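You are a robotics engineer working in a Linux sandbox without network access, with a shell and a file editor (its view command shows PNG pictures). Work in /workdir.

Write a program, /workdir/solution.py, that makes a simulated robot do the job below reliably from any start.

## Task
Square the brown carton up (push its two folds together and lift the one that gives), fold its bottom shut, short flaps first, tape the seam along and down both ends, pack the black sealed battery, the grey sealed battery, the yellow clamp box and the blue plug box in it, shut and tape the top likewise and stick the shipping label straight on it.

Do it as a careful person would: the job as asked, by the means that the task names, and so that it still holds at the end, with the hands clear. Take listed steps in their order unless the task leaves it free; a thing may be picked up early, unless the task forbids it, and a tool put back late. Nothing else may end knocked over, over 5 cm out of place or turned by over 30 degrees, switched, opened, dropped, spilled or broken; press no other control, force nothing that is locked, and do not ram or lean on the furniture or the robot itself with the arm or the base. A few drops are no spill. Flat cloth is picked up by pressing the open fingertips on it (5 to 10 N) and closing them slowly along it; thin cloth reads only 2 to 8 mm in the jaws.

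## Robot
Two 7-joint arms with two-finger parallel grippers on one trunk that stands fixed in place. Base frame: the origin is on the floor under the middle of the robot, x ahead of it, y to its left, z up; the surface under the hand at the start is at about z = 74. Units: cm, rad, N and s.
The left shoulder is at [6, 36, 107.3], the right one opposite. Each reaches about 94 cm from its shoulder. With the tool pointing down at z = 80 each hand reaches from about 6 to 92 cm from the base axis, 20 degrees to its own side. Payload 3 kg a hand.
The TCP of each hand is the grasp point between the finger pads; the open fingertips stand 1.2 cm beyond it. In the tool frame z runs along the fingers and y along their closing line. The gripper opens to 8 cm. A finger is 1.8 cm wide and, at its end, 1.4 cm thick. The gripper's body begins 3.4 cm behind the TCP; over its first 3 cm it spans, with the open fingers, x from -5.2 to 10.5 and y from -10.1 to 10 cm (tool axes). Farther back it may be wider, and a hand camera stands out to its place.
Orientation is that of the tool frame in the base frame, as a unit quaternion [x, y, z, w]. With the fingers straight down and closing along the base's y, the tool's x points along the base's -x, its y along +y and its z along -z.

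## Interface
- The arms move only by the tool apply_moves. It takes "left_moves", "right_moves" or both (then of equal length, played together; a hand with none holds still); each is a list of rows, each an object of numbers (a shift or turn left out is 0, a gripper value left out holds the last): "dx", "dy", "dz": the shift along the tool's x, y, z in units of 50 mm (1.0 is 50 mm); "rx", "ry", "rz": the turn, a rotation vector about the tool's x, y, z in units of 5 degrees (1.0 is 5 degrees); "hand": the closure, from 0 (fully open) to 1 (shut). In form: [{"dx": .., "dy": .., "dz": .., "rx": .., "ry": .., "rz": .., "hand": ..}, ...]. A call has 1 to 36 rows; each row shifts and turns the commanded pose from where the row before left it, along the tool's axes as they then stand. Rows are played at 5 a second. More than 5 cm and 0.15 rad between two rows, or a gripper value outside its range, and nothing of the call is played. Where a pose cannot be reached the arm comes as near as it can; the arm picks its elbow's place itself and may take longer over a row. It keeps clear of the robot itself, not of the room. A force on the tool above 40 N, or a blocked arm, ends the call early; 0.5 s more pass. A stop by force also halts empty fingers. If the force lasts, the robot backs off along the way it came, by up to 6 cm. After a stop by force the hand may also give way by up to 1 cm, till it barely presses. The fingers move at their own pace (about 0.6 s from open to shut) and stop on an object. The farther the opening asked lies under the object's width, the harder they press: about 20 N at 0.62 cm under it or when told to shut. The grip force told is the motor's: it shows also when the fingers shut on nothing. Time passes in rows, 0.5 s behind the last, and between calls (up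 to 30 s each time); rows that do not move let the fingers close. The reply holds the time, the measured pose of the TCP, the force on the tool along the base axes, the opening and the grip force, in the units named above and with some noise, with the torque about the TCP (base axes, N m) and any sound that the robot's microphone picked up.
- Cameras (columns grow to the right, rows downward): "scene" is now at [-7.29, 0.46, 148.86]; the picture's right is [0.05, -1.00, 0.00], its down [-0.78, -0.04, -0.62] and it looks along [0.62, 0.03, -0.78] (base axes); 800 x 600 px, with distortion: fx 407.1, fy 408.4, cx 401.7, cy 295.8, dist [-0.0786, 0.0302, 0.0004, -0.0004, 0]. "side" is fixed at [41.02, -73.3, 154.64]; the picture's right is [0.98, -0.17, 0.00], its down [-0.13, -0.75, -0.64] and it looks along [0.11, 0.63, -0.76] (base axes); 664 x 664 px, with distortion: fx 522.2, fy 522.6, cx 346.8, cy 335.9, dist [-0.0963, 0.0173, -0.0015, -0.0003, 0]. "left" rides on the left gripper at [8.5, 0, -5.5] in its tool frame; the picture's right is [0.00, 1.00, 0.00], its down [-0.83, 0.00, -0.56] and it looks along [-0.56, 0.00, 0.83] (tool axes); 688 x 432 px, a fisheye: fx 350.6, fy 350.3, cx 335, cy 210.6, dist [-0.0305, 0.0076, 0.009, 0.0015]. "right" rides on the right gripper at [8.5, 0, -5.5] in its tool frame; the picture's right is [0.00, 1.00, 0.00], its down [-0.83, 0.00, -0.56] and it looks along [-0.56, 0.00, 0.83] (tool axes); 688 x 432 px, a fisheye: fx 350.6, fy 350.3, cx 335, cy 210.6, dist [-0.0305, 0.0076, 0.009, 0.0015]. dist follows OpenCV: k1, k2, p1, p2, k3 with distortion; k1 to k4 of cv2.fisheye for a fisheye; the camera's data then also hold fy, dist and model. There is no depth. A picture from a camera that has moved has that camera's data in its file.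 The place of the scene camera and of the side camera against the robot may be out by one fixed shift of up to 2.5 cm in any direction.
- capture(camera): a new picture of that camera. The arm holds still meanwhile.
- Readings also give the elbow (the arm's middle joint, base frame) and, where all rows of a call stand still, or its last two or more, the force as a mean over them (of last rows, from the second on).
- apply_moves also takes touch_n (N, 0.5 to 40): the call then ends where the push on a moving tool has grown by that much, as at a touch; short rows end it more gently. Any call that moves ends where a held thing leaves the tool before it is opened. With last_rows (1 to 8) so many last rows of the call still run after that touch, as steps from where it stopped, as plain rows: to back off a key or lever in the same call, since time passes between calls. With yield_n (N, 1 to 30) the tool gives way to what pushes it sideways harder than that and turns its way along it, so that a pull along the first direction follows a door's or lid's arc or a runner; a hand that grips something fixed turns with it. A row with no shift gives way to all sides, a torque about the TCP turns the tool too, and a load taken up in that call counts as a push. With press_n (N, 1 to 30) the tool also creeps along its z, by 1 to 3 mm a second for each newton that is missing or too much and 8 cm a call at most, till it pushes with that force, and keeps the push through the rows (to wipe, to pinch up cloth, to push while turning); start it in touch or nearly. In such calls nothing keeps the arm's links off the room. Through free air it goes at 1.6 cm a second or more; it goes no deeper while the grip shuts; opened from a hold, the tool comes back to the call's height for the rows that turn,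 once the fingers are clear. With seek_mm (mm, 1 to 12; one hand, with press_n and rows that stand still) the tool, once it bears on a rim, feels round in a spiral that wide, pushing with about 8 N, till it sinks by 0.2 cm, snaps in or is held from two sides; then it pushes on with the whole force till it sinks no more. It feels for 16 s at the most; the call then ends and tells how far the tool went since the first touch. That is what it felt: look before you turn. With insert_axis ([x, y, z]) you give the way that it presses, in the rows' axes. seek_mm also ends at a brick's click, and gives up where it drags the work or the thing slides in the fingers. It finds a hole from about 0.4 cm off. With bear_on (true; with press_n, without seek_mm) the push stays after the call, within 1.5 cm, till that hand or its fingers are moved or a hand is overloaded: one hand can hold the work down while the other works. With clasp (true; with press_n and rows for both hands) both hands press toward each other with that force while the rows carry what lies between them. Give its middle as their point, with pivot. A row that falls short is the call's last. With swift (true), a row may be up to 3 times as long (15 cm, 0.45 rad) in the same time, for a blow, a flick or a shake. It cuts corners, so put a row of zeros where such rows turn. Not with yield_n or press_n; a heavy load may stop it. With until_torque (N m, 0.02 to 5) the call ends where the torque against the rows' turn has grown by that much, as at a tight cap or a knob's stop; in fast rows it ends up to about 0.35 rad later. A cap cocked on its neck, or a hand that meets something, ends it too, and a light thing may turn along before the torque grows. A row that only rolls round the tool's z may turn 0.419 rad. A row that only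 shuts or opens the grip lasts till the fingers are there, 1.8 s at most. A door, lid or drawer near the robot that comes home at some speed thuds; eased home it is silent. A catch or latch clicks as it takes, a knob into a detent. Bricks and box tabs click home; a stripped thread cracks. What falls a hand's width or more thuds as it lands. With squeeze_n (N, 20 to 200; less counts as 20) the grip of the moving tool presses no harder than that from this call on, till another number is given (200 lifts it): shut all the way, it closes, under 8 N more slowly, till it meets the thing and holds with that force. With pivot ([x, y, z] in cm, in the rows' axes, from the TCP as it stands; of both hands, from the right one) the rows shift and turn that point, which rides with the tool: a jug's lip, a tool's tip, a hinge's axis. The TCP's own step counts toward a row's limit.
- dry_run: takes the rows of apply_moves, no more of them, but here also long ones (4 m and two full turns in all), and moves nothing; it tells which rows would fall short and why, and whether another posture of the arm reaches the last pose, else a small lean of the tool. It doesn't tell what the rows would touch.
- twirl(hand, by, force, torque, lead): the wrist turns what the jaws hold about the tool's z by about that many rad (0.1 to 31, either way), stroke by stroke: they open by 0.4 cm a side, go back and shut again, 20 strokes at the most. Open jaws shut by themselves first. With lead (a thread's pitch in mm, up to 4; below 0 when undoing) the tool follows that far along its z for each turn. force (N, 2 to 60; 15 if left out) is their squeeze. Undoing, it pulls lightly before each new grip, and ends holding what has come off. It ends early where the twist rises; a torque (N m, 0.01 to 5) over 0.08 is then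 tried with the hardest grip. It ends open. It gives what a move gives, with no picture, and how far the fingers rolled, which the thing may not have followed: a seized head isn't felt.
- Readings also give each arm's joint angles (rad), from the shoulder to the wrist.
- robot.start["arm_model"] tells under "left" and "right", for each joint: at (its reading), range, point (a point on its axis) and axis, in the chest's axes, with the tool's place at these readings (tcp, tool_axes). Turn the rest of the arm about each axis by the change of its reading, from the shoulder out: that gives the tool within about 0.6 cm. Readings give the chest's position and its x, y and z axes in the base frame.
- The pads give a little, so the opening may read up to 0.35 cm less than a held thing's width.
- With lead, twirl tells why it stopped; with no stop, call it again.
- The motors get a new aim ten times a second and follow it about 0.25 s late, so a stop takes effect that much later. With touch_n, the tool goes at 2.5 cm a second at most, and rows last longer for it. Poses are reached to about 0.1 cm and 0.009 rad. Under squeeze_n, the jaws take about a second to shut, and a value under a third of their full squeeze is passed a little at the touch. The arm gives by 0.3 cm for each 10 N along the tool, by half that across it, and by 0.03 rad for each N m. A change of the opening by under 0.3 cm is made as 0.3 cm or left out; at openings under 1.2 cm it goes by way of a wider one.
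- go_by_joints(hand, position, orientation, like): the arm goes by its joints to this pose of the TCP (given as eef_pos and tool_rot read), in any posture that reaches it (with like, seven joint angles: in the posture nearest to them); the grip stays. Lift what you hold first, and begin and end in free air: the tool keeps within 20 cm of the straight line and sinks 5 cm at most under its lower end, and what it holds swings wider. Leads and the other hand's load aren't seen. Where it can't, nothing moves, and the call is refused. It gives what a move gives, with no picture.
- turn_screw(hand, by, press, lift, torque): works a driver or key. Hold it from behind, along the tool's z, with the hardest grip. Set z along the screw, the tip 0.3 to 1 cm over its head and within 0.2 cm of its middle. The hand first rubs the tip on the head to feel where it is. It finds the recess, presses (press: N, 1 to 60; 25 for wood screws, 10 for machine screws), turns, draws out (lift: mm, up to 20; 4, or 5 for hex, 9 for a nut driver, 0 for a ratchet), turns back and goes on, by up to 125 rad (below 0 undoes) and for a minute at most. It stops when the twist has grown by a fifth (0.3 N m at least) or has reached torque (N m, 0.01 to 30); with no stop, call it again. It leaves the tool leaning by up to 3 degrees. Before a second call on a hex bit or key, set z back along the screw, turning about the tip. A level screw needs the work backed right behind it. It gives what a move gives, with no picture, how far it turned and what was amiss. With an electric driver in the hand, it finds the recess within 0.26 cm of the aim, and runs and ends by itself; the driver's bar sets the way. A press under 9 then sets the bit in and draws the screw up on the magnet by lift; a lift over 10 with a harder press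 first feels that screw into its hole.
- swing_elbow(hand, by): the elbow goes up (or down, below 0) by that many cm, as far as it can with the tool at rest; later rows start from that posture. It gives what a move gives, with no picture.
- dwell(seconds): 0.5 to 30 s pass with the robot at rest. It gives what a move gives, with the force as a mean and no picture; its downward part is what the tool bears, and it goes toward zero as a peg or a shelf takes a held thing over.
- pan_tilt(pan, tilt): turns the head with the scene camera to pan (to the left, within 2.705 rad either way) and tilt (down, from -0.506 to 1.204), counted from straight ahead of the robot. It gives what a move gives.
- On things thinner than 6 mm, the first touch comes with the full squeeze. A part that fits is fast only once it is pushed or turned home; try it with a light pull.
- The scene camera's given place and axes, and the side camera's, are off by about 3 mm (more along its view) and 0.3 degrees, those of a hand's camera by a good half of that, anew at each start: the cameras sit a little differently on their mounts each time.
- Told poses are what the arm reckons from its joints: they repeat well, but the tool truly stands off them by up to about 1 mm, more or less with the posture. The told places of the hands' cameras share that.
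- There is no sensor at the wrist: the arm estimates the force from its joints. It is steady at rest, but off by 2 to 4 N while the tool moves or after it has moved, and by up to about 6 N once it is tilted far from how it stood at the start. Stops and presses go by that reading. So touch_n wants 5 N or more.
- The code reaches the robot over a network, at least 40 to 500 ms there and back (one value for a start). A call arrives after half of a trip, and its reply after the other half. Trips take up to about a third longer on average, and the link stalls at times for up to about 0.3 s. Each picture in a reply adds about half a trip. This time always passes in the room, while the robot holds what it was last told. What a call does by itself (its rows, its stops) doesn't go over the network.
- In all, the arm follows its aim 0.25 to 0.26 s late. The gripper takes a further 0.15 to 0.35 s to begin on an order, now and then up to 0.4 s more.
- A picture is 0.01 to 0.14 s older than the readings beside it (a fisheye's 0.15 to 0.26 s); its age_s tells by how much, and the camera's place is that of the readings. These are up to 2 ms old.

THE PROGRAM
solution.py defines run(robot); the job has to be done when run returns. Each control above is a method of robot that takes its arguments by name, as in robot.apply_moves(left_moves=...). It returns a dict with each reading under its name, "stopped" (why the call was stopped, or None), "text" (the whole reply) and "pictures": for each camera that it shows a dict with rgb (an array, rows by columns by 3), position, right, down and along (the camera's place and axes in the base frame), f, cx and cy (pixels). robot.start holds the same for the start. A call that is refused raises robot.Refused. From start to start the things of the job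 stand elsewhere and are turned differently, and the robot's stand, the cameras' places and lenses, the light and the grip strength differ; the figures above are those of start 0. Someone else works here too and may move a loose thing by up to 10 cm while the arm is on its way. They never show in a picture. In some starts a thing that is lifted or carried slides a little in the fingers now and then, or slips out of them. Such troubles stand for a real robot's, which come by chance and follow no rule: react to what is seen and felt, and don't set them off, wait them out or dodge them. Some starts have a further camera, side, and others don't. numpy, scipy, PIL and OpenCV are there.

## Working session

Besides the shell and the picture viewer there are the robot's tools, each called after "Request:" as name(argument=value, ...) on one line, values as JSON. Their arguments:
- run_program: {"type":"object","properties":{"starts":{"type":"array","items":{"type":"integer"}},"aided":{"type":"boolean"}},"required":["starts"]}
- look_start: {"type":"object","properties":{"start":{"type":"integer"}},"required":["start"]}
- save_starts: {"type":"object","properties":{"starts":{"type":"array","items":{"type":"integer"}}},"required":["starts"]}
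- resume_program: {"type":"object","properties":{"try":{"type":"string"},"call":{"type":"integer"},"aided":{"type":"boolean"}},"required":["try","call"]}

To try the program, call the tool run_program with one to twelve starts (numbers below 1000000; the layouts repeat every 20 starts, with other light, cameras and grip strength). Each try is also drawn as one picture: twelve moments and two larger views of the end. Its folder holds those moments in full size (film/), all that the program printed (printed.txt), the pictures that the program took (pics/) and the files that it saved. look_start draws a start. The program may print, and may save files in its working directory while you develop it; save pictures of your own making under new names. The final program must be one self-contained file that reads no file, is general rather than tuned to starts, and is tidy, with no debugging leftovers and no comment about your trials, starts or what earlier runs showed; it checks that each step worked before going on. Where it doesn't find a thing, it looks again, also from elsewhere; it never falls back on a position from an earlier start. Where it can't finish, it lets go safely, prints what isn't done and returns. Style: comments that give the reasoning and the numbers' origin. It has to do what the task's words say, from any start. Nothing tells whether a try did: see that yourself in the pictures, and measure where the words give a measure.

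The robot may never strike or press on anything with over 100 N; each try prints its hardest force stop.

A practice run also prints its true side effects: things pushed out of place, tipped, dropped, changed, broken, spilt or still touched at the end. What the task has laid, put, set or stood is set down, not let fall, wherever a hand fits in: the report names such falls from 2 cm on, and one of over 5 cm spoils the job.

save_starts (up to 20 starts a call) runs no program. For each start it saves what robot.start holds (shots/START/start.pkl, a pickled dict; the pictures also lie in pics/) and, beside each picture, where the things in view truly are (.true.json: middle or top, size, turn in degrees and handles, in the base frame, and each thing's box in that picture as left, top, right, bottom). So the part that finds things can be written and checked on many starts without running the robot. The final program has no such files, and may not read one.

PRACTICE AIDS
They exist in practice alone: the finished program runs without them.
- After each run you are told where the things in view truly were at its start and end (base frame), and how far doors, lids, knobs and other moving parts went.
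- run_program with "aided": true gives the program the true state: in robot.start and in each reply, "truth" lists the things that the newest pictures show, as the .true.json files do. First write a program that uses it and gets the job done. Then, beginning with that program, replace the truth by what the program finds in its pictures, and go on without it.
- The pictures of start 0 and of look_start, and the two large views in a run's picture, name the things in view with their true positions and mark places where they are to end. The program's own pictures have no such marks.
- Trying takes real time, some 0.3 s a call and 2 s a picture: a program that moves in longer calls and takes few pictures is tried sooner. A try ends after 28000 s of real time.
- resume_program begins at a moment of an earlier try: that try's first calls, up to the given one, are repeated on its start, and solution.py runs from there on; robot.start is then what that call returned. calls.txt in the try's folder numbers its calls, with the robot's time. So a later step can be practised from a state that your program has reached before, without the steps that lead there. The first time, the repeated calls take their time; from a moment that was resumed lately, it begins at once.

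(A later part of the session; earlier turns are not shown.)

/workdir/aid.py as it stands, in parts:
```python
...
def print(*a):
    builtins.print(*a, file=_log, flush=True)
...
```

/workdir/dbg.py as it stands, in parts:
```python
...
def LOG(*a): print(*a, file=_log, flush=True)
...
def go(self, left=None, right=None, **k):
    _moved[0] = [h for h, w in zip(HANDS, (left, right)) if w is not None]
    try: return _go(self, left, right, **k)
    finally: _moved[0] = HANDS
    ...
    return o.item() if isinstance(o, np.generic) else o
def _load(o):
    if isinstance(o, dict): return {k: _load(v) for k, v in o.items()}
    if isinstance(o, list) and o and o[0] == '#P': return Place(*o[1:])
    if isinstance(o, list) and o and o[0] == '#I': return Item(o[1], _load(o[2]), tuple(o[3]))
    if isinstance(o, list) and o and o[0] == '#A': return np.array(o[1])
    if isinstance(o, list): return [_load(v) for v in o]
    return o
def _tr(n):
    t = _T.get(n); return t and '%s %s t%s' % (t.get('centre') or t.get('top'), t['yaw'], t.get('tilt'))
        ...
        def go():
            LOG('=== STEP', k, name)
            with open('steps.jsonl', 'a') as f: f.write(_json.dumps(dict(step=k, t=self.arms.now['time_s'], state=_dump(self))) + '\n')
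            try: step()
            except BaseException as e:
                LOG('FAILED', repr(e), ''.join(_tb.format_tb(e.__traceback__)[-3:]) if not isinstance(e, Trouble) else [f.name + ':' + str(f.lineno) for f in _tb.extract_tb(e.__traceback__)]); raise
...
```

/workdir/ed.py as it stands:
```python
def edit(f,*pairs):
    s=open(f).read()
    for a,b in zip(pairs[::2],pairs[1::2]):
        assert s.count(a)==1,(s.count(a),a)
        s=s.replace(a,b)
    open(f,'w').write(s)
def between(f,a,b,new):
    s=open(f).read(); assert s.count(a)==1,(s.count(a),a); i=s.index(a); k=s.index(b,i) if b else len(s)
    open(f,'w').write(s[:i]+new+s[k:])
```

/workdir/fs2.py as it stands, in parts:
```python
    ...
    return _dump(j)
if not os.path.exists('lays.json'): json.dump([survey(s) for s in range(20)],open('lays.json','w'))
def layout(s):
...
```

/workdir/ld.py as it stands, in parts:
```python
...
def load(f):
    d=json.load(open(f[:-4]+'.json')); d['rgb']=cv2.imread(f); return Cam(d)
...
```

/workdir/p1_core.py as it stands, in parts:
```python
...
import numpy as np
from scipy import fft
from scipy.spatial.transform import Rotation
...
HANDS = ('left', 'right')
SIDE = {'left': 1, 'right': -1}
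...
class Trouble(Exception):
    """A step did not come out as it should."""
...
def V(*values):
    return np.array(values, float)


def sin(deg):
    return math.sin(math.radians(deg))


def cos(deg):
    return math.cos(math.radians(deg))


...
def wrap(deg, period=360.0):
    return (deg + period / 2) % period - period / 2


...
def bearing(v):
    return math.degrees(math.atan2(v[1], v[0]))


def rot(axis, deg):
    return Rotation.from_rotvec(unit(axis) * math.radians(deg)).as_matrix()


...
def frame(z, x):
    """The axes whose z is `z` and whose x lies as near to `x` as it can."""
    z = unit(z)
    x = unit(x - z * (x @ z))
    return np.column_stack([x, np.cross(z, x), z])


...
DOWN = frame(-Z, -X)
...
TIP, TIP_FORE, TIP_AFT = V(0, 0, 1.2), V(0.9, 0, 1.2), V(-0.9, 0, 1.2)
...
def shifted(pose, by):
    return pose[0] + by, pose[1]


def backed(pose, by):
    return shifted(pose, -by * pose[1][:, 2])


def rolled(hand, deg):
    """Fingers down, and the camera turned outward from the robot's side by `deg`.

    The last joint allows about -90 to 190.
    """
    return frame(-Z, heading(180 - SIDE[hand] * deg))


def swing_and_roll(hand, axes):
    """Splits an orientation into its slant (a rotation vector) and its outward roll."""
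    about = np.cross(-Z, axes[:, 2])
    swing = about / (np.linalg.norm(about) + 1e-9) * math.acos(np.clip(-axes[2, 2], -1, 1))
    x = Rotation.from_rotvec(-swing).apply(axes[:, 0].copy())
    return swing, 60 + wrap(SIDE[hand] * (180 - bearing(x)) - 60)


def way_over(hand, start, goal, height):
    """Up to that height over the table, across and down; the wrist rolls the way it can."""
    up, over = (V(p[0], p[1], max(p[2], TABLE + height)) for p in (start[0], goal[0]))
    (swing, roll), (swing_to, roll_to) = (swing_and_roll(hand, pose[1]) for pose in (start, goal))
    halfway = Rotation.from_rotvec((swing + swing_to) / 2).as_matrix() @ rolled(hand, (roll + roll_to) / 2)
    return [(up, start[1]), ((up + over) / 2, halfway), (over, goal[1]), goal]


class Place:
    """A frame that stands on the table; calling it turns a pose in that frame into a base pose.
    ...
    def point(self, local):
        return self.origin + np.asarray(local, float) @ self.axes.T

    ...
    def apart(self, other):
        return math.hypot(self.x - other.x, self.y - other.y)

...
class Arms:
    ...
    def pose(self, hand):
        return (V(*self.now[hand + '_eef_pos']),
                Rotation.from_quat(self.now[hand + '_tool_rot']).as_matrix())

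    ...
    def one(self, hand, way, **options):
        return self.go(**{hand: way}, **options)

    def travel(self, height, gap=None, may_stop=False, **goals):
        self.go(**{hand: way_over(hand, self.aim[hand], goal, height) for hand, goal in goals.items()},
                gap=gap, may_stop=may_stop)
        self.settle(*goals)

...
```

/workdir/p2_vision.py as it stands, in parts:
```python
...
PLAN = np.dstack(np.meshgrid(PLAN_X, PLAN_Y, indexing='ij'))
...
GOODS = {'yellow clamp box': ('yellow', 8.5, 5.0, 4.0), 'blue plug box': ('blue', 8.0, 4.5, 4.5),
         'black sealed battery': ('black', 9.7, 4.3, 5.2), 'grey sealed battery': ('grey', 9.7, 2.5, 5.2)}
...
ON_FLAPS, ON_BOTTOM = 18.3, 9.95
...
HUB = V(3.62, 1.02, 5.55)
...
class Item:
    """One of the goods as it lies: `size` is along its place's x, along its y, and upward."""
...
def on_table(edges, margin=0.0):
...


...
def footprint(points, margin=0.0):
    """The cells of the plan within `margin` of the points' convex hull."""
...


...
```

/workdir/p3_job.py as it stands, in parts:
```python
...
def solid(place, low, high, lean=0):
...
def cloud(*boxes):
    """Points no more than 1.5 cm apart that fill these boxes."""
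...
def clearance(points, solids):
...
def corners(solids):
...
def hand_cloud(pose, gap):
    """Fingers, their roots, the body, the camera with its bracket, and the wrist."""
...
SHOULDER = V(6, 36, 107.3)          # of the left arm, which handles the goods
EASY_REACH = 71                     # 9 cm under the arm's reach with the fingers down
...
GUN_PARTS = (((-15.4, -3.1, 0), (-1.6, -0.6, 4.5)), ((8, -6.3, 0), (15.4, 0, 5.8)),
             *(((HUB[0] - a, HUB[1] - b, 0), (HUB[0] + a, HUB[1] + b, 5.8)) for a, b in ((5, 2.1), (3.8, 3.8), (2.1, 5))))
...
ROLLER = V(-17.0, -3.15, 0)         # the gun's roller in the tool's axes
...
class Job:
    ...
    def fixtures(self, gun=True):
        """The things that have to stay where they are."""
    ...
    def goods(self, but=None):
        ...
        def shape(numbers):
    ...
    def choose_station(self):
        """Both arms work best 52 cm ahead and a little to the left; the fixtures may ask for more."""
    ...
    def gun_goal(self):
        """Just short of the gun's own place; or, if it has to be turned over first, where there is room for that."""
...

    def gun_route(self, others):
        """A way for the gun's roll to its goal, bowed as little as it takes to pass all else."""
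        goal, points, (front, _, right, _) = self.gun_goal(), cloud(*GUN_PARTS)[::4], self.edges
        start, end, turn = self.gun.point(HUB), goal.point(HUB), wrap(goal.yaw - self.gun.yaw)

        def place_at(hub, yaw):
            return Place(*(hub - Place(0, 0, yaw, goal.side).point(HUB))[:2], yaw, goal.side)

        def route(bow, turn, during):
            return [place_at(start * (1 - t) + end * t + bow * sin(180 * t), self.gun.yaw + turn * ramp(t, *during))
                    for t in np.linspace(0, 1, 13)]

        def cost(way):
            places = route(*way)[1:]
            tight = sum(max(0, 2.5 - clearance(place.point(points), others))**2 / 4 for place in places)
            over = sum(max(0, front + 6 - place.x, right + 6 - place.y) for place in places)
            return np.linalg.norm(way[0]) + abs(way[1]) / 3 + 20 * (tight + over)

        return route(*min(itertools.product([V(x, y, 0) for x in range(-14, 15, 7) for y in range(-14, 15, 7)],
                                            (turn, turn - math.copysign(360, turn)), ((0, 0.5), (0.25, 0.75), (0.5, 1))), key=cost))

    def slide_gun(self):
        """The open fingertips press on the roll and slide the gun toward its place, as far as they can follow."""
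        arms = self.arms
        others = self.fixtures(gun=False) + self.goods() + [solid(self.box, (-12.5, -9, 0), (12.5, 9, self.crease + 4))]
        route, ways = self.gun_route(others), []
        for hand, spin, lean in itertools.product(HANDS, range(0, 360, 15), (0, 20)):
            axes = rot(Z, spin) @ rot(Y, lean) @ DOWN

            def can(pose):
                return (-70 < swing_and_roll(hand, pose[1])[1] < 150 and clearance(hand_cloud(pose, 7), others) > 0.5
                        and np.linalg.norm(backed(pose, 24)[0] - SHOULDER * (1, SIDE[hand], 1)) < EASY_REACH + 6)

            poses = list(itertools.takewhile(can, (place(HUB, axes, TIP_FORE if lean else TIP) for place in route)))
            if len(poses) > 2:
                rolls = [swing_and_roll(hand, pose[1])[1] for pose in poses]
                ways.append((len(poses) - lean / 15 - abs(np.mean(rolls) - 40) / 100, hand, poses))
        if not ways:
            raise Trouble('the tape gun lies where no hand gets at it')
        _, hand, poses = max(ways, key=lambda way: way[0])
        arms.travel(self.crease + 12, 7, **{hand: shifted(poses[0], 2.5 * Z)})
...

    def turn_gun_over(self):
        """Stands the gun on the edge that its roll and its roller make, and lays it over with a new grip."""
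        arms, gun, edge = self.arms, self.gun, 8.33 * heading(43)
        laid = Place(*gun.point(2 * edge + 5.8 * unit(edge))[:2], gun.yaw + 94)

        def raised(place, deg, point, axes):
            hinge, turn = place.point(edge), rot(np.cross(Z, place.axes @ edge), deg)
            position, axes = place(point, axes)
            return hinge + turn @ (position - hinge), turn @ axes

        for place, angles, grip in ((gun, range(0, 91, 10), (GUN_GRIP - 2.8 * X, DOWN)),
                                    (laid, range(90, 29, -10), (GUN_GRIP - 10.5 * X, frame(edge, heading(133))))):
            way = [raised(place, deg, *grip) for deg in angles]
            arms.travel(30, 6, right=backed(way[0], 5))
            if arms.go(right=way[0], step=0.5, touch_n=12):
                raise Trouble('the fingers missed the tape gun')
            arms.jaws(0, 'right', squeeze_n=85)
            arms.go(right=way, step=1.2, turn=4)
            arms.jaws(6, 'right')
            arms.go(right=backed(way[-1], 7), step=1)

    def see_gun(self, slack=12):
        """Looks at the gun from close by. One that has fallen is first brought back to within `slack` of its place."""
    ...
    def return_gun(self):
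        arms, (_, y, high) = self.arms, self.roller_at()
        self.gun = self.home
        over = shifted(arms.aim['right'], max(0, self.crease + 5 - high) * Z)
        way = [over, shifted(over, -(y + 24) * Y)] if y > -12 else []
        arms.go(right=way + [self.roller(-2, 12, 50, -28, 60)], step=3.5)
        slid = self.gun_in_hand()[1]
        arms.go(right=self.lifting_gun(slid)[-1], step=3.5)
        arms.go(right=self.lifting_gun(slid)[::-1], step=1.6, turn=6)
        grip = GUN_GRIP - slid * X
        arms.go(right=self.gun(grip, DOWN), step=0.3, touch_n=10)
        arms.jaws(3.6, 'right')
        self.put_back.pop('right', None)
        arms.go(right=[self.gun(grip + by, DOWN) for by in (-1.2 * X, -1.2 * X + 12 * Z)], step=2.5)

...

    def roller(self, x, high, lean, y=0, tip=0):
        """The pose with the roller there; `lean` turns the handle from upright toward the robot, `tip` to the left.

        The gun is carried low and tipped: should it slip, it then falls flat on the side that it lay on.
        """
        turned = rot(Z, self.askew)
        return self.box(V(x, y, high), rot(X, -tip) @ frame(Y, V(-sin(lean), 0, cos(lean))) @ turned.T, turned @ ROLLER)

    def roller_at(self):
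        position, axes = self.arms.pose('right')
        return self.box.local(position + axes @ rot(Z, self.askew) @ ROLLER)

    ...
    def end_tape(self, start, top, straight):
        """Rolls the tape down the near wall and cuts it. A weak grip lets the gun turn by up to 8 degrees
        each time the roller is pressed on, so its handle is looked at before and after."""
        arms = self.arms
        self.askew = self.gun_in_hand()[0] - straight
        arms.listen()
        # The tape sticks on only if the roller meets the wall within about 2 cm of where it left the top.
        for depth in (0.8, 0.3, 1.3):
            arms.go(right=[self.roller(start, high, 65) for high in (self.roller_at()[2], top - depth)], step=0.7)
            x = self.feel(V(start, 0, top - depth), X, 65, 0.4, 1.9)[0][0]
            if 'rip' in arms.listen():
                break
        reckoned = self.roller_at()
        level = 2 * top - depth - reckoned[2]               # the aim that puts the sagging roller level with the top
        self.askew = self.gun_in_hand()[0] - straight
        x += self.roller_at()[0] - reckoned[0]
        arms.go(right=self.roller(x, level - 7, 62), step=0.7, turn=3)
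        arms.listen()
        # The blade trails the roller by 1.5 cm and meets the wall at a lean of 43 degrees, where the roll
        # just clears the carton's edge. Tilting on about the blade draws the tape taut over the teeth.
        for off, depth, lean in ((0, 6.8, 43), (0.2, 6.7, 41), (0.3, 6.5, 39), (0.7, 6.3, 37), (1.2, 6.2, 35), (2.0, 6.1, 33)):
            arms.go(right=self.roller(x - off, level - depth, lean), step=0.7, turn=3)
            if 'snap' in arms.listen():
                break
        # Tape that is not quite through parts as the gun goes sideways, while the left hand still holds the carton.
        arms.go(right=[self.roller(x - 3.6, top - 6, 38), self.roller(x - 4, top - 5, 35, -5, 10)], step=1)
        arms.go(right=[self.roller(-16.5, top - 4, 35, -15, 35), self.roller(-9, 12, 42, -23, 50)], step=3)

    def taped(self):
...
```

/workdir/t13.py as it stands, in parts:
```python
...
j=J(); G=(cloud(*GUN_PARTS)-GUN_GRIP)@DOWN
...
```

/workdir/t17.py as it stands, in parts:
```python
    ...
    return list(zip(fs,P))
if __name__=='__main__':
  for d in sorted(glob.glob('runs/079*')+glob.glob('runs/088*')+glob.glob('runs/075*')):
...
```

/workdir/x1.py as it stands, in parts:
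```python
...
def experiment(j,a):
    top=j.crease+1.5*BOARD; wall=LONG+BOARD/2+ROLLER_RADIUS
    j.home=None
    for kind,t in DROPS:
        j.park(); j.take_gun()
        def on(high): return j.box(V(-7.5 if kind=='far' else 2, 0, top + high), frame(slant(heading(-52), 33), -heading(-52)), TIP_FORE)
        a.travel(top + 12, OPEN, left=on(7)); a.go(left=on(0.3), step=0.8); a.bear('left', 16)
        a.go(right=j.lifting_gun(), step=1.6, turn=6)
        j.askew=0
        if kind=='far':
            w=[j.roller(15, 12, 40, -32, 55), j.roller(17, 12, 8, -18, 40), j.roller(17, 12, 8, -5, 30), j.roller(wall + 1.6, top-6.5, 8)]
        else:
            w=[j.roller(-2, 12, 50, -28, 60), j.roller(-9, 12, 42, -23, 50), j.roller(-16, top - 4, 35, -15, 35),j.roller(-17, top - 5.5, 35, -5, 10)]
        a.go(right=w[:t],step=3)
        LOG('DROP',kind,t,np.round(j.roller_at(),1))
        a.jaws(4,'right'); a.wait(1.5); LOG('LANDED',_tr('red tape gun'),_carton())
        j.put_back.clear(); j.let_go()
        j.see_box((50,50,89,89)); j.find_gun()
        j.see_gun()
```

```bash
cd /workdir && sed -E 's/ [fkrl][bt]=-?[0-9]+//g; s/ +$//; s/B\[[^ ]* //; s/ Gh[^ ]*//; s/ w=[0-9]+//; s/ g2.2\/[0-9]+N//; s/ +/ /g' runs/092*/log.txt | grep -vE "^ *[0-9.]+ feel|take_gun:|park" | cut -c1-130; python3 tl2.py 092
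```

```text
=== STEP 4 taping the bottom
 298.5 see_gun:784 R[49.9,-40.8,96.7] F[-0,2,-0] g8.0 G[54.5,-35.6,76.9]/35/t0 J[-0.1,-0.1,-0.0,2.4,-0.1,1.0,-0.6]
 298.5 see_gun:786 PIC ['right']
 > take_gun ((54.7, -35.5, 34.6 deg), '[55.4, -35.1, 76.9] 35.0 t0')
 310.4 run_tape:899 L[44.2,7.2,101.4] F[-1,1,2] g8.0 J[0.4,-0.3,0.3,2.7,0.9,0.2,-1.0]
 313.0 run_tape:900 L[44.2,7.3,94.8] F[-2,1,9] g7.9 J[0.6,-0.1,0.2,2.6,1.4,0.1,-1.5]
 314.5 run_tape:901 L[44.3,7.1,94.4] F[-4,2,13] g7.9
 314.5 gun_in_han:843 PIC ['right']
 > gun_in_hand [-0.1 0. ]
 317.5 run_tape:903 R[53.4,-38.5,86.8] F[1,1,-5] J[-0.1,0.2,0.1,2.5,-0.1,0.5,-1.0]
 324.0 run_tape:904 R[67.5,7.5,103.1] F[2,1,-9] J[-0.1,0.7,0.6,1.6,1.5,1.0,0.7]
 324.0 gun_in_han:843 PIC ['right']
 > gun_in_hand [0.4 0. ]
 > feel (array([13.3 , 0. , 11.82]), np.True_, array([13.54, -0.02, 11.78]))
 329.6 run_tape:913 R[65.6,7.4,103.0] F[6,2,-8] J[-0.1,0.7,0.6,1.7,1.6,1.0,0.6]
 > feel (array([12.52, 0. , 11.82]), np.True_, array([13.3 , -0.1 , 11.84]))
 332.9 run_tape:915 R[65.0,7.4,105.7] F[8,1,-10] J[-0.1,0.6,0.7,1.8,1.6,1.0,0.6] rip
 336.3 run_tape:921 R[63.9,7.5,111.8] F[3,2,-9] J[-0.2,0.5,0.7,1.8,1.6,1.0,0.7] rip, rip
 > feel (array([11.64, 0. , 19.85]), np.True_, array([11.6 , 0.07, 20.01]))
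 342.0 run_tape:924 R[55.8,7.5,111.3] F[5,2,2] J[-0.2,0.3,0.8,2.1,1.8,1.1,0.6] rip, rip
 344.8 run_tape:927 L[49.6,13.8,97.8] F[-4,1,-1] g8.0 J[0.4,-0.1,-0.1,2.5,1.0,0.8,-2.0]
 346.2 run_tape:929 L[49.5,13.8,94.6] F[-2,1,3] g8.0 J[0.4,-0.0,-0.1,2.5,1.1,0.7,-2.1]
 347.8 run_tape:930 L[49.6,13.3,94.4] F[-6,6,13] g7.9
 355.6 run_tape:932 R[31.7,7.5,107.7] F[3,1,0] J[-0.1,-0.4,0.9,2.7,2.3,1.3,-0.1] rip, rip, rip, rip
 359.5 run_tape:932 R[23.0,7.3,101.5] F[3,1,-8] J[0.0,-0.4,1.1,2.9,2.6,1.4,-0.6] rip
 359.5 gun_in_han:843 PIC ['right']
 > gun_in_hand [-0.2 0. ]
 360.7 end_tape:946 R[23.1,7.4,101.9] F[3,0,-10] J[0.0,-0.4,1.1,2.9,2.6,1.3,-0.6]
 > feel (array([-12.63, 0. , 18.02]), np.True_, array([-13.09, 0.16, 17.48]))
 365.0 gun_in_han:843 PIC ['right']
 > gun_in_hand [1.4 0. ]
 367.3 end_tape:954 R[24.9,7.4,96.9] F[-4,2,-6] J[-0.2,-0.0,1.2,2.8,2.5,1.3,-0.9] rip
 369.7 end_tape:959 R[29.3,7.4,101.0] F[-2,1,-10] J[-0.2,-0.2,1.1,2.8,2.4,1.3,-0.3] snap
 371.4 end_tape:963 R[27.4,5.1,103.1] F[2,2,-9] J[-0.0,-0.5,1.0,2.9,2.4,1.2,0.1]
 373.6 end_tape:964 R[33.5,-4.4,95.2] F[2,1,-6] J[-0.3,-0.5,1.1,2.8,1.6,0.9,0.3]
 375.6 run_tape:936 L[49.5,25.1,101.7] F[-1,-0,-2] g8.0 J[0.3,-0.2,-0.2,2.5,0.8,1.0,-2.0]
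 376.8 return_gun:827 R[38.6,-9.1,92.5] F[1,2,-6] J[-0.5,-0.4,1.2,2.7,1.4,0.8,0.2]
 376.8 gun_in_han:843 PIC ['right']
 > gun_in_hand [1.1 0. ]
 380.1 return_gun:829 R[53.4,-38.6,86.7] F[-0,2,-6] J[-1.0,0.3,0.9,2.5,-0.5,0.6,-0.7]
 382.9 return_gun:830 R[53.5,-38.6,77.5] F[-0,1,-1] J[-0.7,0.5,0.5,2.4,-0.7,0.4,-0.2]
 384.2 return_gun:832 R[53.5,-38.6,76.9] F[-0,0,-0] J[-0.7,0.5,0.5,2.4,-0.7,0.4,-0.1]
 385.2 return_gun:833 L[49.5,25.0,101.7] F[0,1,-1] g8.0 R[53.5,-38.6,76.7] F[-0,1,1] g3.6 G[54.9,-35.6,76.9]/34/t0 J[0.3,-0.2,-0.2
 387.0 return_gun:835 R[52.4,-39.4,88.6] F[0,0,-3] g3.6 J[-1.0,0.1,0.9,2.5,-0.2,0.6,-0.5]
 389.2 see_gun:784 R[49.9,-40.9,96.5] F[2,2,-0] g8.0 J[-1.1,-0.1,1.0,2.4,-0.0,1.0,-0.7]
 389.2 see_gun:786 PIC ['right']
 396.9 watch:131 L[44.8,25.0,114.4] F[0,2,-1] g8.0 R[44.7,-10.2,114.4] F[1,-0,-2] g8.0 J[0.2,-0.7,0.0,2.6,0.2,0.9,-1.4][0.4,-0.5,0
 396.9 watch:133 PIC ['left']
 396.9 watch:133 PIC ['right']
 > refine [51.9 7.2 0.5 1.2 87. 92.3 90. 90. ] fit 0.85
 > see_box ((51.9, 7.2, 0.5 deg), array([87., 92., 90., 90.]), 'w=88')
 400.6 taped:973 L[67.9,10.3,102.8] F[-1,0,0] g8.0 R[35.9,4.1,102.8] F[1,1,-0] g8.0 J[0.4,0.4,0.0,1.6,-0.0,1.1,-2.7][0.2,-0.1,0.7,
 400.6 taped:976 PIC ['left']
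 400.6 taped:976 PIC ['right']
 > taped True
092_start37  222 far  wall r  14  14  14  14  14   8   0   0 | y  17  16  15  16  14   9  -0   0 | seam r  19  20  21  21  22 y  34  38  42  43  44
092_start37  223 near wall r  22  21  20  21  19  19   1  -1 | y  52  50  49  49  44  44  -0   0 | seam r  21  21  21  20  20 y  42  46  47  44  40
```

```bash
cd /workdir && tail -8 runs/088_start37/log.txt | sed -E 's/ [fkrl][bt]=-?[0-9]+//g; s/ +$//; s/B\[[^ ]* //; s/ +/ /g' | cut -c1-250; python3 - <<'E'
import pickle
S=pickle.load(open('/workdir/shots/0/start.pkl','rb')); print(S['arm_model']['right']['range'])
E
```

```text
 658.4 let_go:96 L[48.0,26.9,101.7] F[-1,1,1] g8.0 R[39.4,-14.0,91.1] F[0,1,-6] g2.2/34N B[49.5,8.8,92.1]/175
 659.7 let_go:97 L[48.3,30.6,106.4] F[-1,-2,-1] g8.0
 662.3 park:121 L[42.0,42.0,110.1] F[-1,-2,-0] g8.0 J[-0.1,-0.6,-0.1,2.6,-0.1,1.2,-0.9]
 664.6 return_gun:822 R[39.3,-13.9,91.3] F[0,2,-6] g2.2/35N Gh[-0.1,-0.1,0.1]/-17/t24 J[-0.7,0.6,1.3,2.2,2.9,-0.6,-2.1] right hand orow 8 (row 8: joint 5, 6 at its end (1 is at the shoulder); short by 1.5 cm and 0.07 rad)
 665.8 let_go:96 L[42.0,42.0,110.1] F[0,-0,1] g8.0 R[39.4,-13.9,91.2] F[1,1,-2] g4.7 B[49.5,8.8,92.1]/175
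 666.6 let_go:97 R[39.2,-14.5,92.3] F[0,1,-3] g4.7 J[-0.8,0.5,1.3,2.3,2.9,-0.6,-2.1] right hand orow 1 (row 1: joint 5, 6 at its end (1 is at the shoulder); short by 0.9 cm and 0.017 rad)
 667.9 park:121 R[39.0,-14.6,93.5] F[1,-1,-2] g8.0 J[-0.9,0.5,1.4,2.3,2.9,-0.6,-2.1] right hand orow 1 (row 1: joint 5, 6 at its end (1 is at the shoulder); short by 3.2 cm and 0.017 rad)
 672.6 park:123 L[42.0,42.0,110.0] F[0,0,-1] g8.0 R[42.0,-42.0,110.0] F[2,0,-0] g8.0 J[-0.1,-0.6,-0.1,2.6,-0.1,1.2,-0.9][-0.1,-0.6,-0.1,2.6,-0.1,1.2,-0.9]
[[-2.86234, 2.86234], [-1.72788, 1.72788], [-2.86234, 2.86234], [0.10472, 3.03687], [-2.86234, 2.86234], [-0.57596, 3.12414], [-3.64774, 2.07694]]
```

```bash
cd /workdir && cat t13.py
```

```text
import sys
exec(''.join(open(f).read() for f in ('p1_core.py','p2_vision.py','p3_job.py')))
class J(Job):
    def __init__(s): s.askew=0; s.box=Place(52,7,0)
j=J(); G=(cloud(*GUN_PARTS)-GUN_GRIP)@DOWN
def check(name,way,top):
    S=[solid(j.box,(-12.35,-8.85,0),(12.35,8.85,top))]; out=[]
    for a,b in zip(way,way[1:]):
        about=Rotation.from_matrix(a[1].T@b[1]).as_rotvec(); w=[]
        for t in np.linspace(0,1,9):
            p=(a[0]*(1-t)+b[0]*t, a[1]@Rotation.from_rotvec(about*t).as_matrix())
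            g=p[0]+G@p[1].T; h=hand_cloud(p,2.2)
            w.append((clearance(g,S),clearance(h,S),min(g[:,2].min(),h[:,2].min())-TABLE,-(j.box.local(g)[:,0].max())))
        out.append(np.round(np.min(w,0),1).tolist())
    print(name,top,out)
wall=13.65
for top in (18.8,10.5):
    low=top-7
    check('old',[j.roller(15, 12, 40, -32, 55), j.roller(17, 11, 20, -20, 50), j.roller(17, 5, 8, -12, 45), j.roller(17, min(low, 8), 8, -3, 30),j.roller(wall + 1.6, low, 8)],top)
    check('new',[j.roller(15, 12, 40, -32, 55), j.roller(17, low+5, 20, -22, 50), j.roller(17, low+1, 8, -12, 40), j.roller(17, low, 8, -3, 25),j.roller(wall + 1.6, low, 8)],top)
    x=-13.5
    check('dep',[j.roller(x-2.4,top-6.5,33),j.roller(x - 3, top - 6.5, 38), j.roller(x - 3.5, top - 5.5, 35, -5, 10),j.roller(-16, top - 4, 35, -15, 35), j.roller(-9, 12, 42, -23, 50),j.roller(-2, 12, 50, -28, 60)],top)
```

```bash
cd /workdir && cat > e1.py <<'E'
from ed import *
f='p3_job.py'
between(f,"    def roller(self,","    def roller_at(self)",'''    def roller(self, x, high, lean, y=0, tip=0, yaw=0):
        """The pose with the roller there; `lean` turns the handle from upright toward the robot, `tip` to the left.

        The gun is carried low and tipped: should it slip, it then falls flat on the side that it lay on.
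        """
        turned = rot(Z, self.askew)
        axes = rot(Z, yaw) @ rot(X, -tip) @ frame(Y, V(-sin(lean), 0, cos(lean)))
        return self.box(V(x, y, high), axes @ turned.T, turned @ ROLLER)

''')
edit(f,"""        arms.go(right=[self.roller(-16.5, top - 4, 35, -15, 35), self.roller(-9, 12, 42, -23, 50)], step=3)
""","""        # So near the shoulder, the hand would tip through the line of its forearm if it weren't yawed too.
        arms.go(right=[self.roller(-16, top - 4, 35, -15, 32, 16), self.roller(-8, 12, 42, -23, 50, 20)], step=3)
""","self.roller(x - 4, top - 5, 35, -5, 10)]","self.roller(x - 4.2, top - 5, 35, -5, 10, 6)]",
"[self.roller(-2, 12, 50, -28, 60)]","[self.roller(0, 12, 50, -28, 60, 20)]")
edit('t13.py',"j.roller(x - 3, top - 6.5, 38), j.roller(x - 3.5, top - 5.5, 35, -5, 10),j.roller(-16, top - 4, 35, -15, 35), j.roller(-9, 12, 42, -23, 50),j.roller(-2, 12, 50, -28, 60)]",
"j.roller(x - 3.6, top - 6, 38), j.roller(x - 4.2, top - 5, 35, -5, 10,6),j.roller(-16, top - 4, 35, -15, 32,16), j.roller(-8, 12, 42, -23, 50,20),j.roller(0, 12, 50, -28, 60,20)]")
edit('x1.py',"w=[j.roller(15, 12, 40, -32, 55), j.roller(17, 12, 8, -18, 40), j.roller(17, 12, 8, -5, 30), j.roller(wall + 1.6, top-6.5, 8)]",
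"low=top-7; w=[j.roller(15, 12, 40, -32, 55), j.roller(17, low+5, 20, -22, 50), j.roller(17, low+1, 8, -12, 40), j.roller(17, low, 8, -3, 25),j.roller(wall + 1.6, low, 8)]",
"w=[j.roller(-2, 12, 50, -28, 60), j.roller(-9, 12, 42, -23, 50), j.roller(-16, top - 4, 35, -15, 35),j.roller(-17, top - 5.5, 35, -5, 10)]",
"w=[j.roller(0, 12, 50, -28, 60,20), j.roller(-8, 12, 42, -23, 50,20), j.roller(-16, top - 4, 35, -15, 32,16),j.roller(-17.5, top - 5, 35, -5, 10,6)]",
"j.see_gun()\n","j.see_gun(3.5); LOG('HOME',j.home,_tr('red tape gun'))\n")
E
PYTHONPATH=. python3 e1.py && python3 t13.py | grep dep && ./mk x=x1.py 088_start39 4
```

```text
dep 18.8 [[-1.3, 8.5, 10.6, 11.1], [0.1, 10.4, 11.0, 12.4], [-0.0, 11.3, 11.4, 11.0], [0.7, 8.0, 8.6, 3.8], [1.3, 7.6, 8.5, -3.5]]
dep 10.5 [[-1.3, 8.5, 2.3, 11.1], [0.1, 10.4, 2.7, 12.4], [-0.0, 11.3, 3.1, 11.0], [1.5, 12.5, 3.5, 3.8], [7.2, 12.0, 8.5, -3.5]]
try 088_start39 call 151
```

Request:
resume_program(try="088_start39", call=151, aided=true)

```text
start 39: the program crashed; ended at 449 s after 29 calls; force stops 0; side effects: none; picture: runs/093_start39/film.png
truly, at the start (base frame, cm): brown carton middle [38.3, 12.3, 74.2], turned -77.0 degrees; black sealed battery middle [52.1, 34.6, 76.9], turned 65.0 degrees; brown carton inside top [33.9, 11.2, 82.8], turned -77.0 degrees; grey sealed battery middle [34.8, 32.5, 76.9], turned 175.0 degrees; yellow clamp box middle [68.0, 11.7, 76.0], turned -94.0 degrees; blue plug box middle [67.2, 30.7, 76.2], turned 131.0 degrees; shipping label middle [67.2, -30.6, 81.5], turned -94.0 degrees; brown carton back top flap middle [51.4, -2.1, 75.2], turned to 0.0 degrees (shut 90.0, open 0.0); brown carton right top flap middle [51.8, -5.6, 74.5], turned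 to -0.0 degrees (shut 90.0, open 0.0); brown carton back wall middle [42.2, -4.3, 75.2], turned to 178.0 degrees (shut 90.0, open 0.0); brown carton right wall middle [43.0, -7.7, 74.5], turned to 2.0 degrees (shut 90.0, open 0.0); brown carton front top flap middle [47.4, 14.4, 74.2], turned to 0.0 degrees (shut 90.0, open 0.0); brown carton back bottom flap middle [33.1, -6.4, 75.2], turned to 0.0 degrees (shut 90.0, open 0.0); brown carton left top flap middle [46.2, 17.8, 74.9], turned to 0.0 degrees (shut 90.0, open 0.0); brown carton right bottom flap middle [34.3, -9.8, 74.5], turned to -0.0 degrees (shut 90.0, open 0.0); brown carton left wall middle [37.5, 15.7, 74.9], turned to 2.0 degrees (shut 90.0, open 0.0)
truly, at the end (base frame, cm): brown carton middle [51.3, 17.1, 87.6], turned 176.0 degrees; black sealed battery middle [71.0, 41.8, 76.9], turned 90.0 degrees; brown carton inside top [50.7, 8.5, 92.1], turned 176.0 degrees; grey sealed battery middle [76.0, 33.4, 76.9], turned 90.0 degrees; yellow clamp box middle [53.3, 50.1, 76.0], turned 0.0 degrees; blue plug box middle [62.3, 50.0, 76.2], turned -180.0 degrees; shipping label middle [67.2, -30.6, 81.5], turned -94.0 degrees; brown carton left bottom flap middle [58.5, 7.9, 92.5], turned to 87.6 degrees (shut 90.0, open 0.0); brown carton front bottom flap middle [51.0, 13.7, 95.3], turned to 52.6 degrees (shut 90.0, open 0.0); brown carton left wall middle [62.8, 7.6, 87.6], turned to 89.8 degrees (shut 90.0, open 0.0); brown carton back bottom flap middle [50.3, 3.2, 95.3], turned to 52.7 degrees (shut 90.0, open 0.0); brown carton right bottom flap middle [42.8, 9.0, 92.5], turned to 87.6 degrees (shut 90.0, open 0.0); brown carton back wall middle [50.1, -0.2, 87.6], turned to 90.2 degrees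 (shut 90.0, open 0.0); brown carton left top flap middle [62.7, 7.7, 78.7], turned to 1.2 degrees (shut 90.0, open 0.0); red tape gun middle [71.2, 7.5, 76.7], turned -102.0 degrees; brown carton front top flap middle [51.3, 17.0, 78.3], turned to 1.5 degrees (shut 90.0, open 0.0)
truly, parts that move: brown carton back top flap turns from 90 (shut) to 0 (open) degrees: 0 at the start, 0 to 2.2 on the way, 0.3 at the end; brown carton right top flap turns from 90 (shut) to 0 (open) degrees: -0 at the start, -0 to -0 on the way, 0 at the end; brown carton back wall turns from 90 (shut) to 0 (open) degrees: 178 at the start, 90.2 to 178 on the way, 90.2 at the end; brown carton right wall turns from 90 (shut) to 0 (open) degrees: 2 at the start, 2 to 89.8 on the way, 89.8 at the end; brown carton front top flap turns from 90 (shut) to 0 (open) degrees: 0 at the start, 0 to 1.5 on the way, 1.5 at the end; brown carton back bottom flap turns from 90 (shut) to 0 (open) degrees: 0 at the start, 0 to 90.3 on the way, 52.7 at the end; brown carton left top flap turns from 90 (shut) to 0 (open) degrees: 0 at the start, 0 to 1.2 on the way, 1.2 at the end; brown carton right bottom flap turns from 90 (shut) to 0 (open) degrees: -0 at the start, -0 to 90 on the way, 87.6 at the end
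Traceback (most recent call last):
  File "solution.py", line 2119, in run
    j=Job(robot); _job[0]=j; vars(j).update(_load(RESUME["state"])); experiment(j,j.arms)
                                                                     ~~~~~~~~~~^^^^^^^^^^
  File "solution.py", line 2116, in experiment
    j.see_gun(3.5); LOG('HOME',j.home,_tr('red tape gun'))
    ~~~~~~~~~^^^^^
  File "solution.py", line 1586, in see_gun
    self.slide_gun()
    ~~~~~~~~~~~~~~^^
  File "solution.py", line 1548, in slide_gun
    raise Trouble('the tape gun lies where no hand gets at it')
<run_path>.Trouble: the tape gun lies where no hand gets at it
```

```bash
cd /workdir && ./lq 093 140 | grep -E "DROP|LANDED|HOME|find_gun|turn_gun|TROU|!!|ourow|orow" | grep -v TOUCH; cat runs/093*/printed.txt | tail -5
```

```text
DROP far 2 [ 17.  -21.9  16.6]
LANDED None w=88
       > find_gun ((71.0, 7.9, -101.6 deg), -1, '[71.2, 7.5, 76.7] -102.0 t176')
    self.slide_gun()
    ~~~~~~~~~~~~~~^^
  File "solution.py", line 1548, in slide_gun
    raise Trouble('the tape gun lies where no hand gets at it')
<run_path>.Trouble: the tape gun lies where no hand gets at it
```

```bash
cd /workdir && cat > e1.py <<'E'
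from ed import *
f='p3_job.py'
between(f,"    def gun_route(self, others):","    def turn_gun_over(self):",'''    def gun_route(self, others):
        """The cheapest way to the gun's goal, on a grid of its roll's place (2 cm) and its yaw (10 degrees).

        A step costs more the nearer the gun comes to other things, to the table's edge or to the end of the arms' reach.
        """
        goal, taken = self.gun_goal(), np.zeros(PLAN.shape[:2], bool)
        for thing in others:
            taken |= footprint(corners([thing]))
        room = (ndimage.distance_transform_edt(~taken) - ndimage.distance_transform_edt(taken)) / 2
        hubs = PLAN[::4, ::4]
        far = np.minimum(*(np.linalg.norm(hubs - SHOULDER[:2] * (1, side), axis=2) for side in (1, -1)))
        cost = np.dstack([1 + 50 * ~on_table(self.edges, 6)[::4, ::4] + np.maximum(0, far - EASY_REACH)] * 36)
        points = cloud(*[(low[:2], high[:2]) for low, high in GUN_PARTS]) - HUB[:2]
        for k in range(36):
            offsets = np.round(2 * points @ Place(0, 0, 10 * k, goal.side).axes[:2, :2].T).astype(int)
            least = np.min([np.roll(room, -offset, (0, 1))[::4, ::4] for offset in offsets], axis=0)
            cost[..., k] += 3 * np.maximum(0, 3 - least)**2

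        def state(place):
            return V(*(place.point(HUB)[:2] - hubs[0, 0]) / 2, place.yaw / 10)

        def cell(numbers):
            return tuple(np.round(numbers).astype(int) % cost.shape)

        steps = np.concatenate([np.eye(3, dtype=int), -np.eye(3, dtype=int)])
        left = np.full(cost.shape, np.inf)
        left[cell(state(goal))] = 0
        for _ in range(120):
            left = np.minimum(left, cost + np.min([np.roll(left, step, (0, 1, 2)) for step in steps], axis=0))
        way = [np.round(state(self.gun))]
        while 0 < left[cell(way[-1])] < np.inf:
            way.append(min(way[-1] + steps, key=lambda numbers: left[cell(numbers)]))
        end = way[-1] + wrap(state(goal) - way[-1], 1)
        way = ndimage.uniform_filter1d([state(self.gun)] * 3 + way + [end] * 3, 5, axis=0, mode='nearest')
        return [Place(*(hubs[0, 0] + 2 * V(x, y) - Place(0, 0, 10 * k, goal.side).point(HUB)[:2]), 10 * k, goal.side)
                for x, y, k in way]

    def plan_slide(self):
        """The hand that can follow the gun's way the farthest with its fingertips on the roll, and its poses."""
        others = self.fixtures(gun=False) + self.goods() + [solid(self.box, (-12.5, -9, 0), (12.5, 9, self.crease + 4))]
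        route, ways = self.gun_route(others), []
        for hand, spin, lean in itertools.product(HANDS, range(0, 360, 15), (0, 20, -20)):
            def wrist(pose):
                """How far the arm has to reach, and how far its last joint has to roll (it can from -119 to 209)."""
                arm = backed(pose, 24)[0] - SHOULDER * (1, SIDE[hand], 1)
                return np.linalg.norm(arm), swing_and_roll(hand, pose[1])[1] + SIDE[hand] * bearing(arm)

            def can(pose):
                reach, roll = wrist(pose)
                return 25 < reach < EASY_REACH + 7 and -80 < roll < 185 and clearance(hand_cloud(pose, 7), others) > 0.5

            axes = rot(Z, spin) @ rot(Y, lean) @ DOWN
            poses = list(itertools.takewhile(can, (place(HUB, axes, TIP) for place in route)))
            if len(poses) > 4:
                ways.append((len(poses) - abs(lean) / 8 - abs(np.mean([wrist(pose)[1] for pose in poses]) - 50) / 50, hand, poses))
        for _, hand, poses in sorted(ways, key=lambda way: -way[0])[:12]:
            if self.arms.reaches(hand, way_over(hand, self.arms.aim[hand], poses[0], self.crease + 12)):
                return hand, poses
        raise Trouble('the tape gun lies where no hand gets at it')

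    def slide_gun(self):
        """The open fingertips press on the roll, wide enough apart to turn it, and slide the gun along."""
        arms, (hand, poses) = self.arms, self.plan_slide()
        arms.travel(self.crease + 12, 7, **{hand: shifted(poses[0], 2.5 * Z)})
        arms.one(hand, shifted(poses[0], -0.5 * Z), step=0.3, touch_n=8)
        touch = arms.aim[hand][0] - poses[0][0]
        arms.one(hand, [shifted(pose, touch) for pose in poses[:1] * 4 + poses], step=2, turn=8, press_n=14, may_stop=True)
        arms.one(hand, shifted(arms.aim[hand], 3 * Z), step=1.5)

''')
edit('p1_core.py',"from scipy import fft","from scipy import fft, ndimage")
E
PYTHONPATH=. python3 e1.py && cat > t18.py <<'E'
import json,sys,time,collections
exec(''.join(open(f).read() for f in ('p1_core.py','p2_vision.py','p3_job.py')))
src=open('dbg.py').read(); exec(src[src.index('def _load'):src.index('def _tr(')])
class A:
    aim={h:(V(42,42*SIDE[h],110),rolled(h,45)) for h in HANDS}
    def reaches(s,h,w): return True
def trial(seed):
    rng=np.random.default_rng(seed); L=json.load(open('lays.json')); k=seed%20; st=L[k].get('state',L[k])
    j=Job.__new__(Job); vars(j).update(_load(st)); j.arms=A(); j.choose_station(); j.box=j.station; j.home=j.gun; j.crease=ON_FLAPS
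    j.items={n:Item(n,Place(x,j.box.y+y,90),GOODS[n][1:]) for n,(x,y) in zip(GOODS,((71,25),(71,37),(62,43),(52,43)))}
    others=j.fixtures(gun=False)+j.goods()+[solid(j.box,(-12.4,-8.9,0),(12.4,8.9,22))]; P=cloud(*GUN_PARTS)
    for _ in range(3000):
        far=rng.random()<.6
        g=Place(*j.box.point((rng.uniform(10,26),rng.uniform(-25,20),0) if far else (rng.uniform(-22,10),rng.uniform(-30,15),0))[:2],rng.normal(-90 if far else -30,40),rng.choice((1,-1)))
        if clearance(g.point(P),others)>0 and g.point(HUB)[0]>j.edges[0]+3: break
    else: return 'none',0,0,''
    j.gun=g; worst=9; t0=time.time()
    for n in range(10):
        goal,most=(j.home,3.5) if g.side>0 else (j.gun_goal(),5)
        if j.gun.apart(goal)<=most and abs(wrap(j.gun.yaw-goal.yaw))<=20: return 'ok',n,worst,(k,g,g.side,round((time.time()-t0)/max(n,1),1))
        try: hand,poses=j.plan_slide()
        except Trouble: return 'stuck',n,worst,(k,j.box,g,g.side,j.gun)
        r=j.gun_route(j.fixtures(gun=False) + j.goods() + [solid(j.box, (-12.5, -9, 0), (12.5, 9, j.crease + 4))])[:len(poses)]
        worst=min(worst,*[clearance(p.point(P),others) for p in r]); j.gun=r[-1]
    return 'loop',10,worst,(k,j.box,g,g.side,j.gun)
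if __name__=='__main__':
    from multiprocessing import Pool
    R=Pool(6).map(trial,range(int(sys.argv[1])))
    print(collections.Counter((r[0],r[1]) for r in R)); print([r[3][-1] for r in R if r[0]=='ok'][:8])
    for r in R:
        if r[0]!='ok' or r[2]<-0.5: print(r[0],r[1],round(r[2],1),r[3])
E
nproc; time OMP_NUM_THREADS=1 python3 t18.py 80
```

```text
2multiprocessing.pool.RemoteTraceback: 
"""
Traceback (most recent call last):
  File "/workdir/t18.py", line 21, in trial
    try: hand,poses=j.plan_slide()
                    ~~~~~~~~~~~~^^
  File "<string>", line 1550, in plan_slide
  File "<string>", line 1522, in gun_route
  File "<string>", line 819, in cloud
ValueError: cannot reshape array of size 64 into shape (3)
"""

The above exception was the direct cause of the following exception:

Traceback (most recent call last):
  File "/workdir/t18.py", line 28, in <module>
    R=Pool(6).map(trial,range(int(sys.argv[1])))
ValueError: cannot reshape array of size 64 into shape (3)

real	0m1.869s
user	0m3.006s
sys	0m0.127s
```

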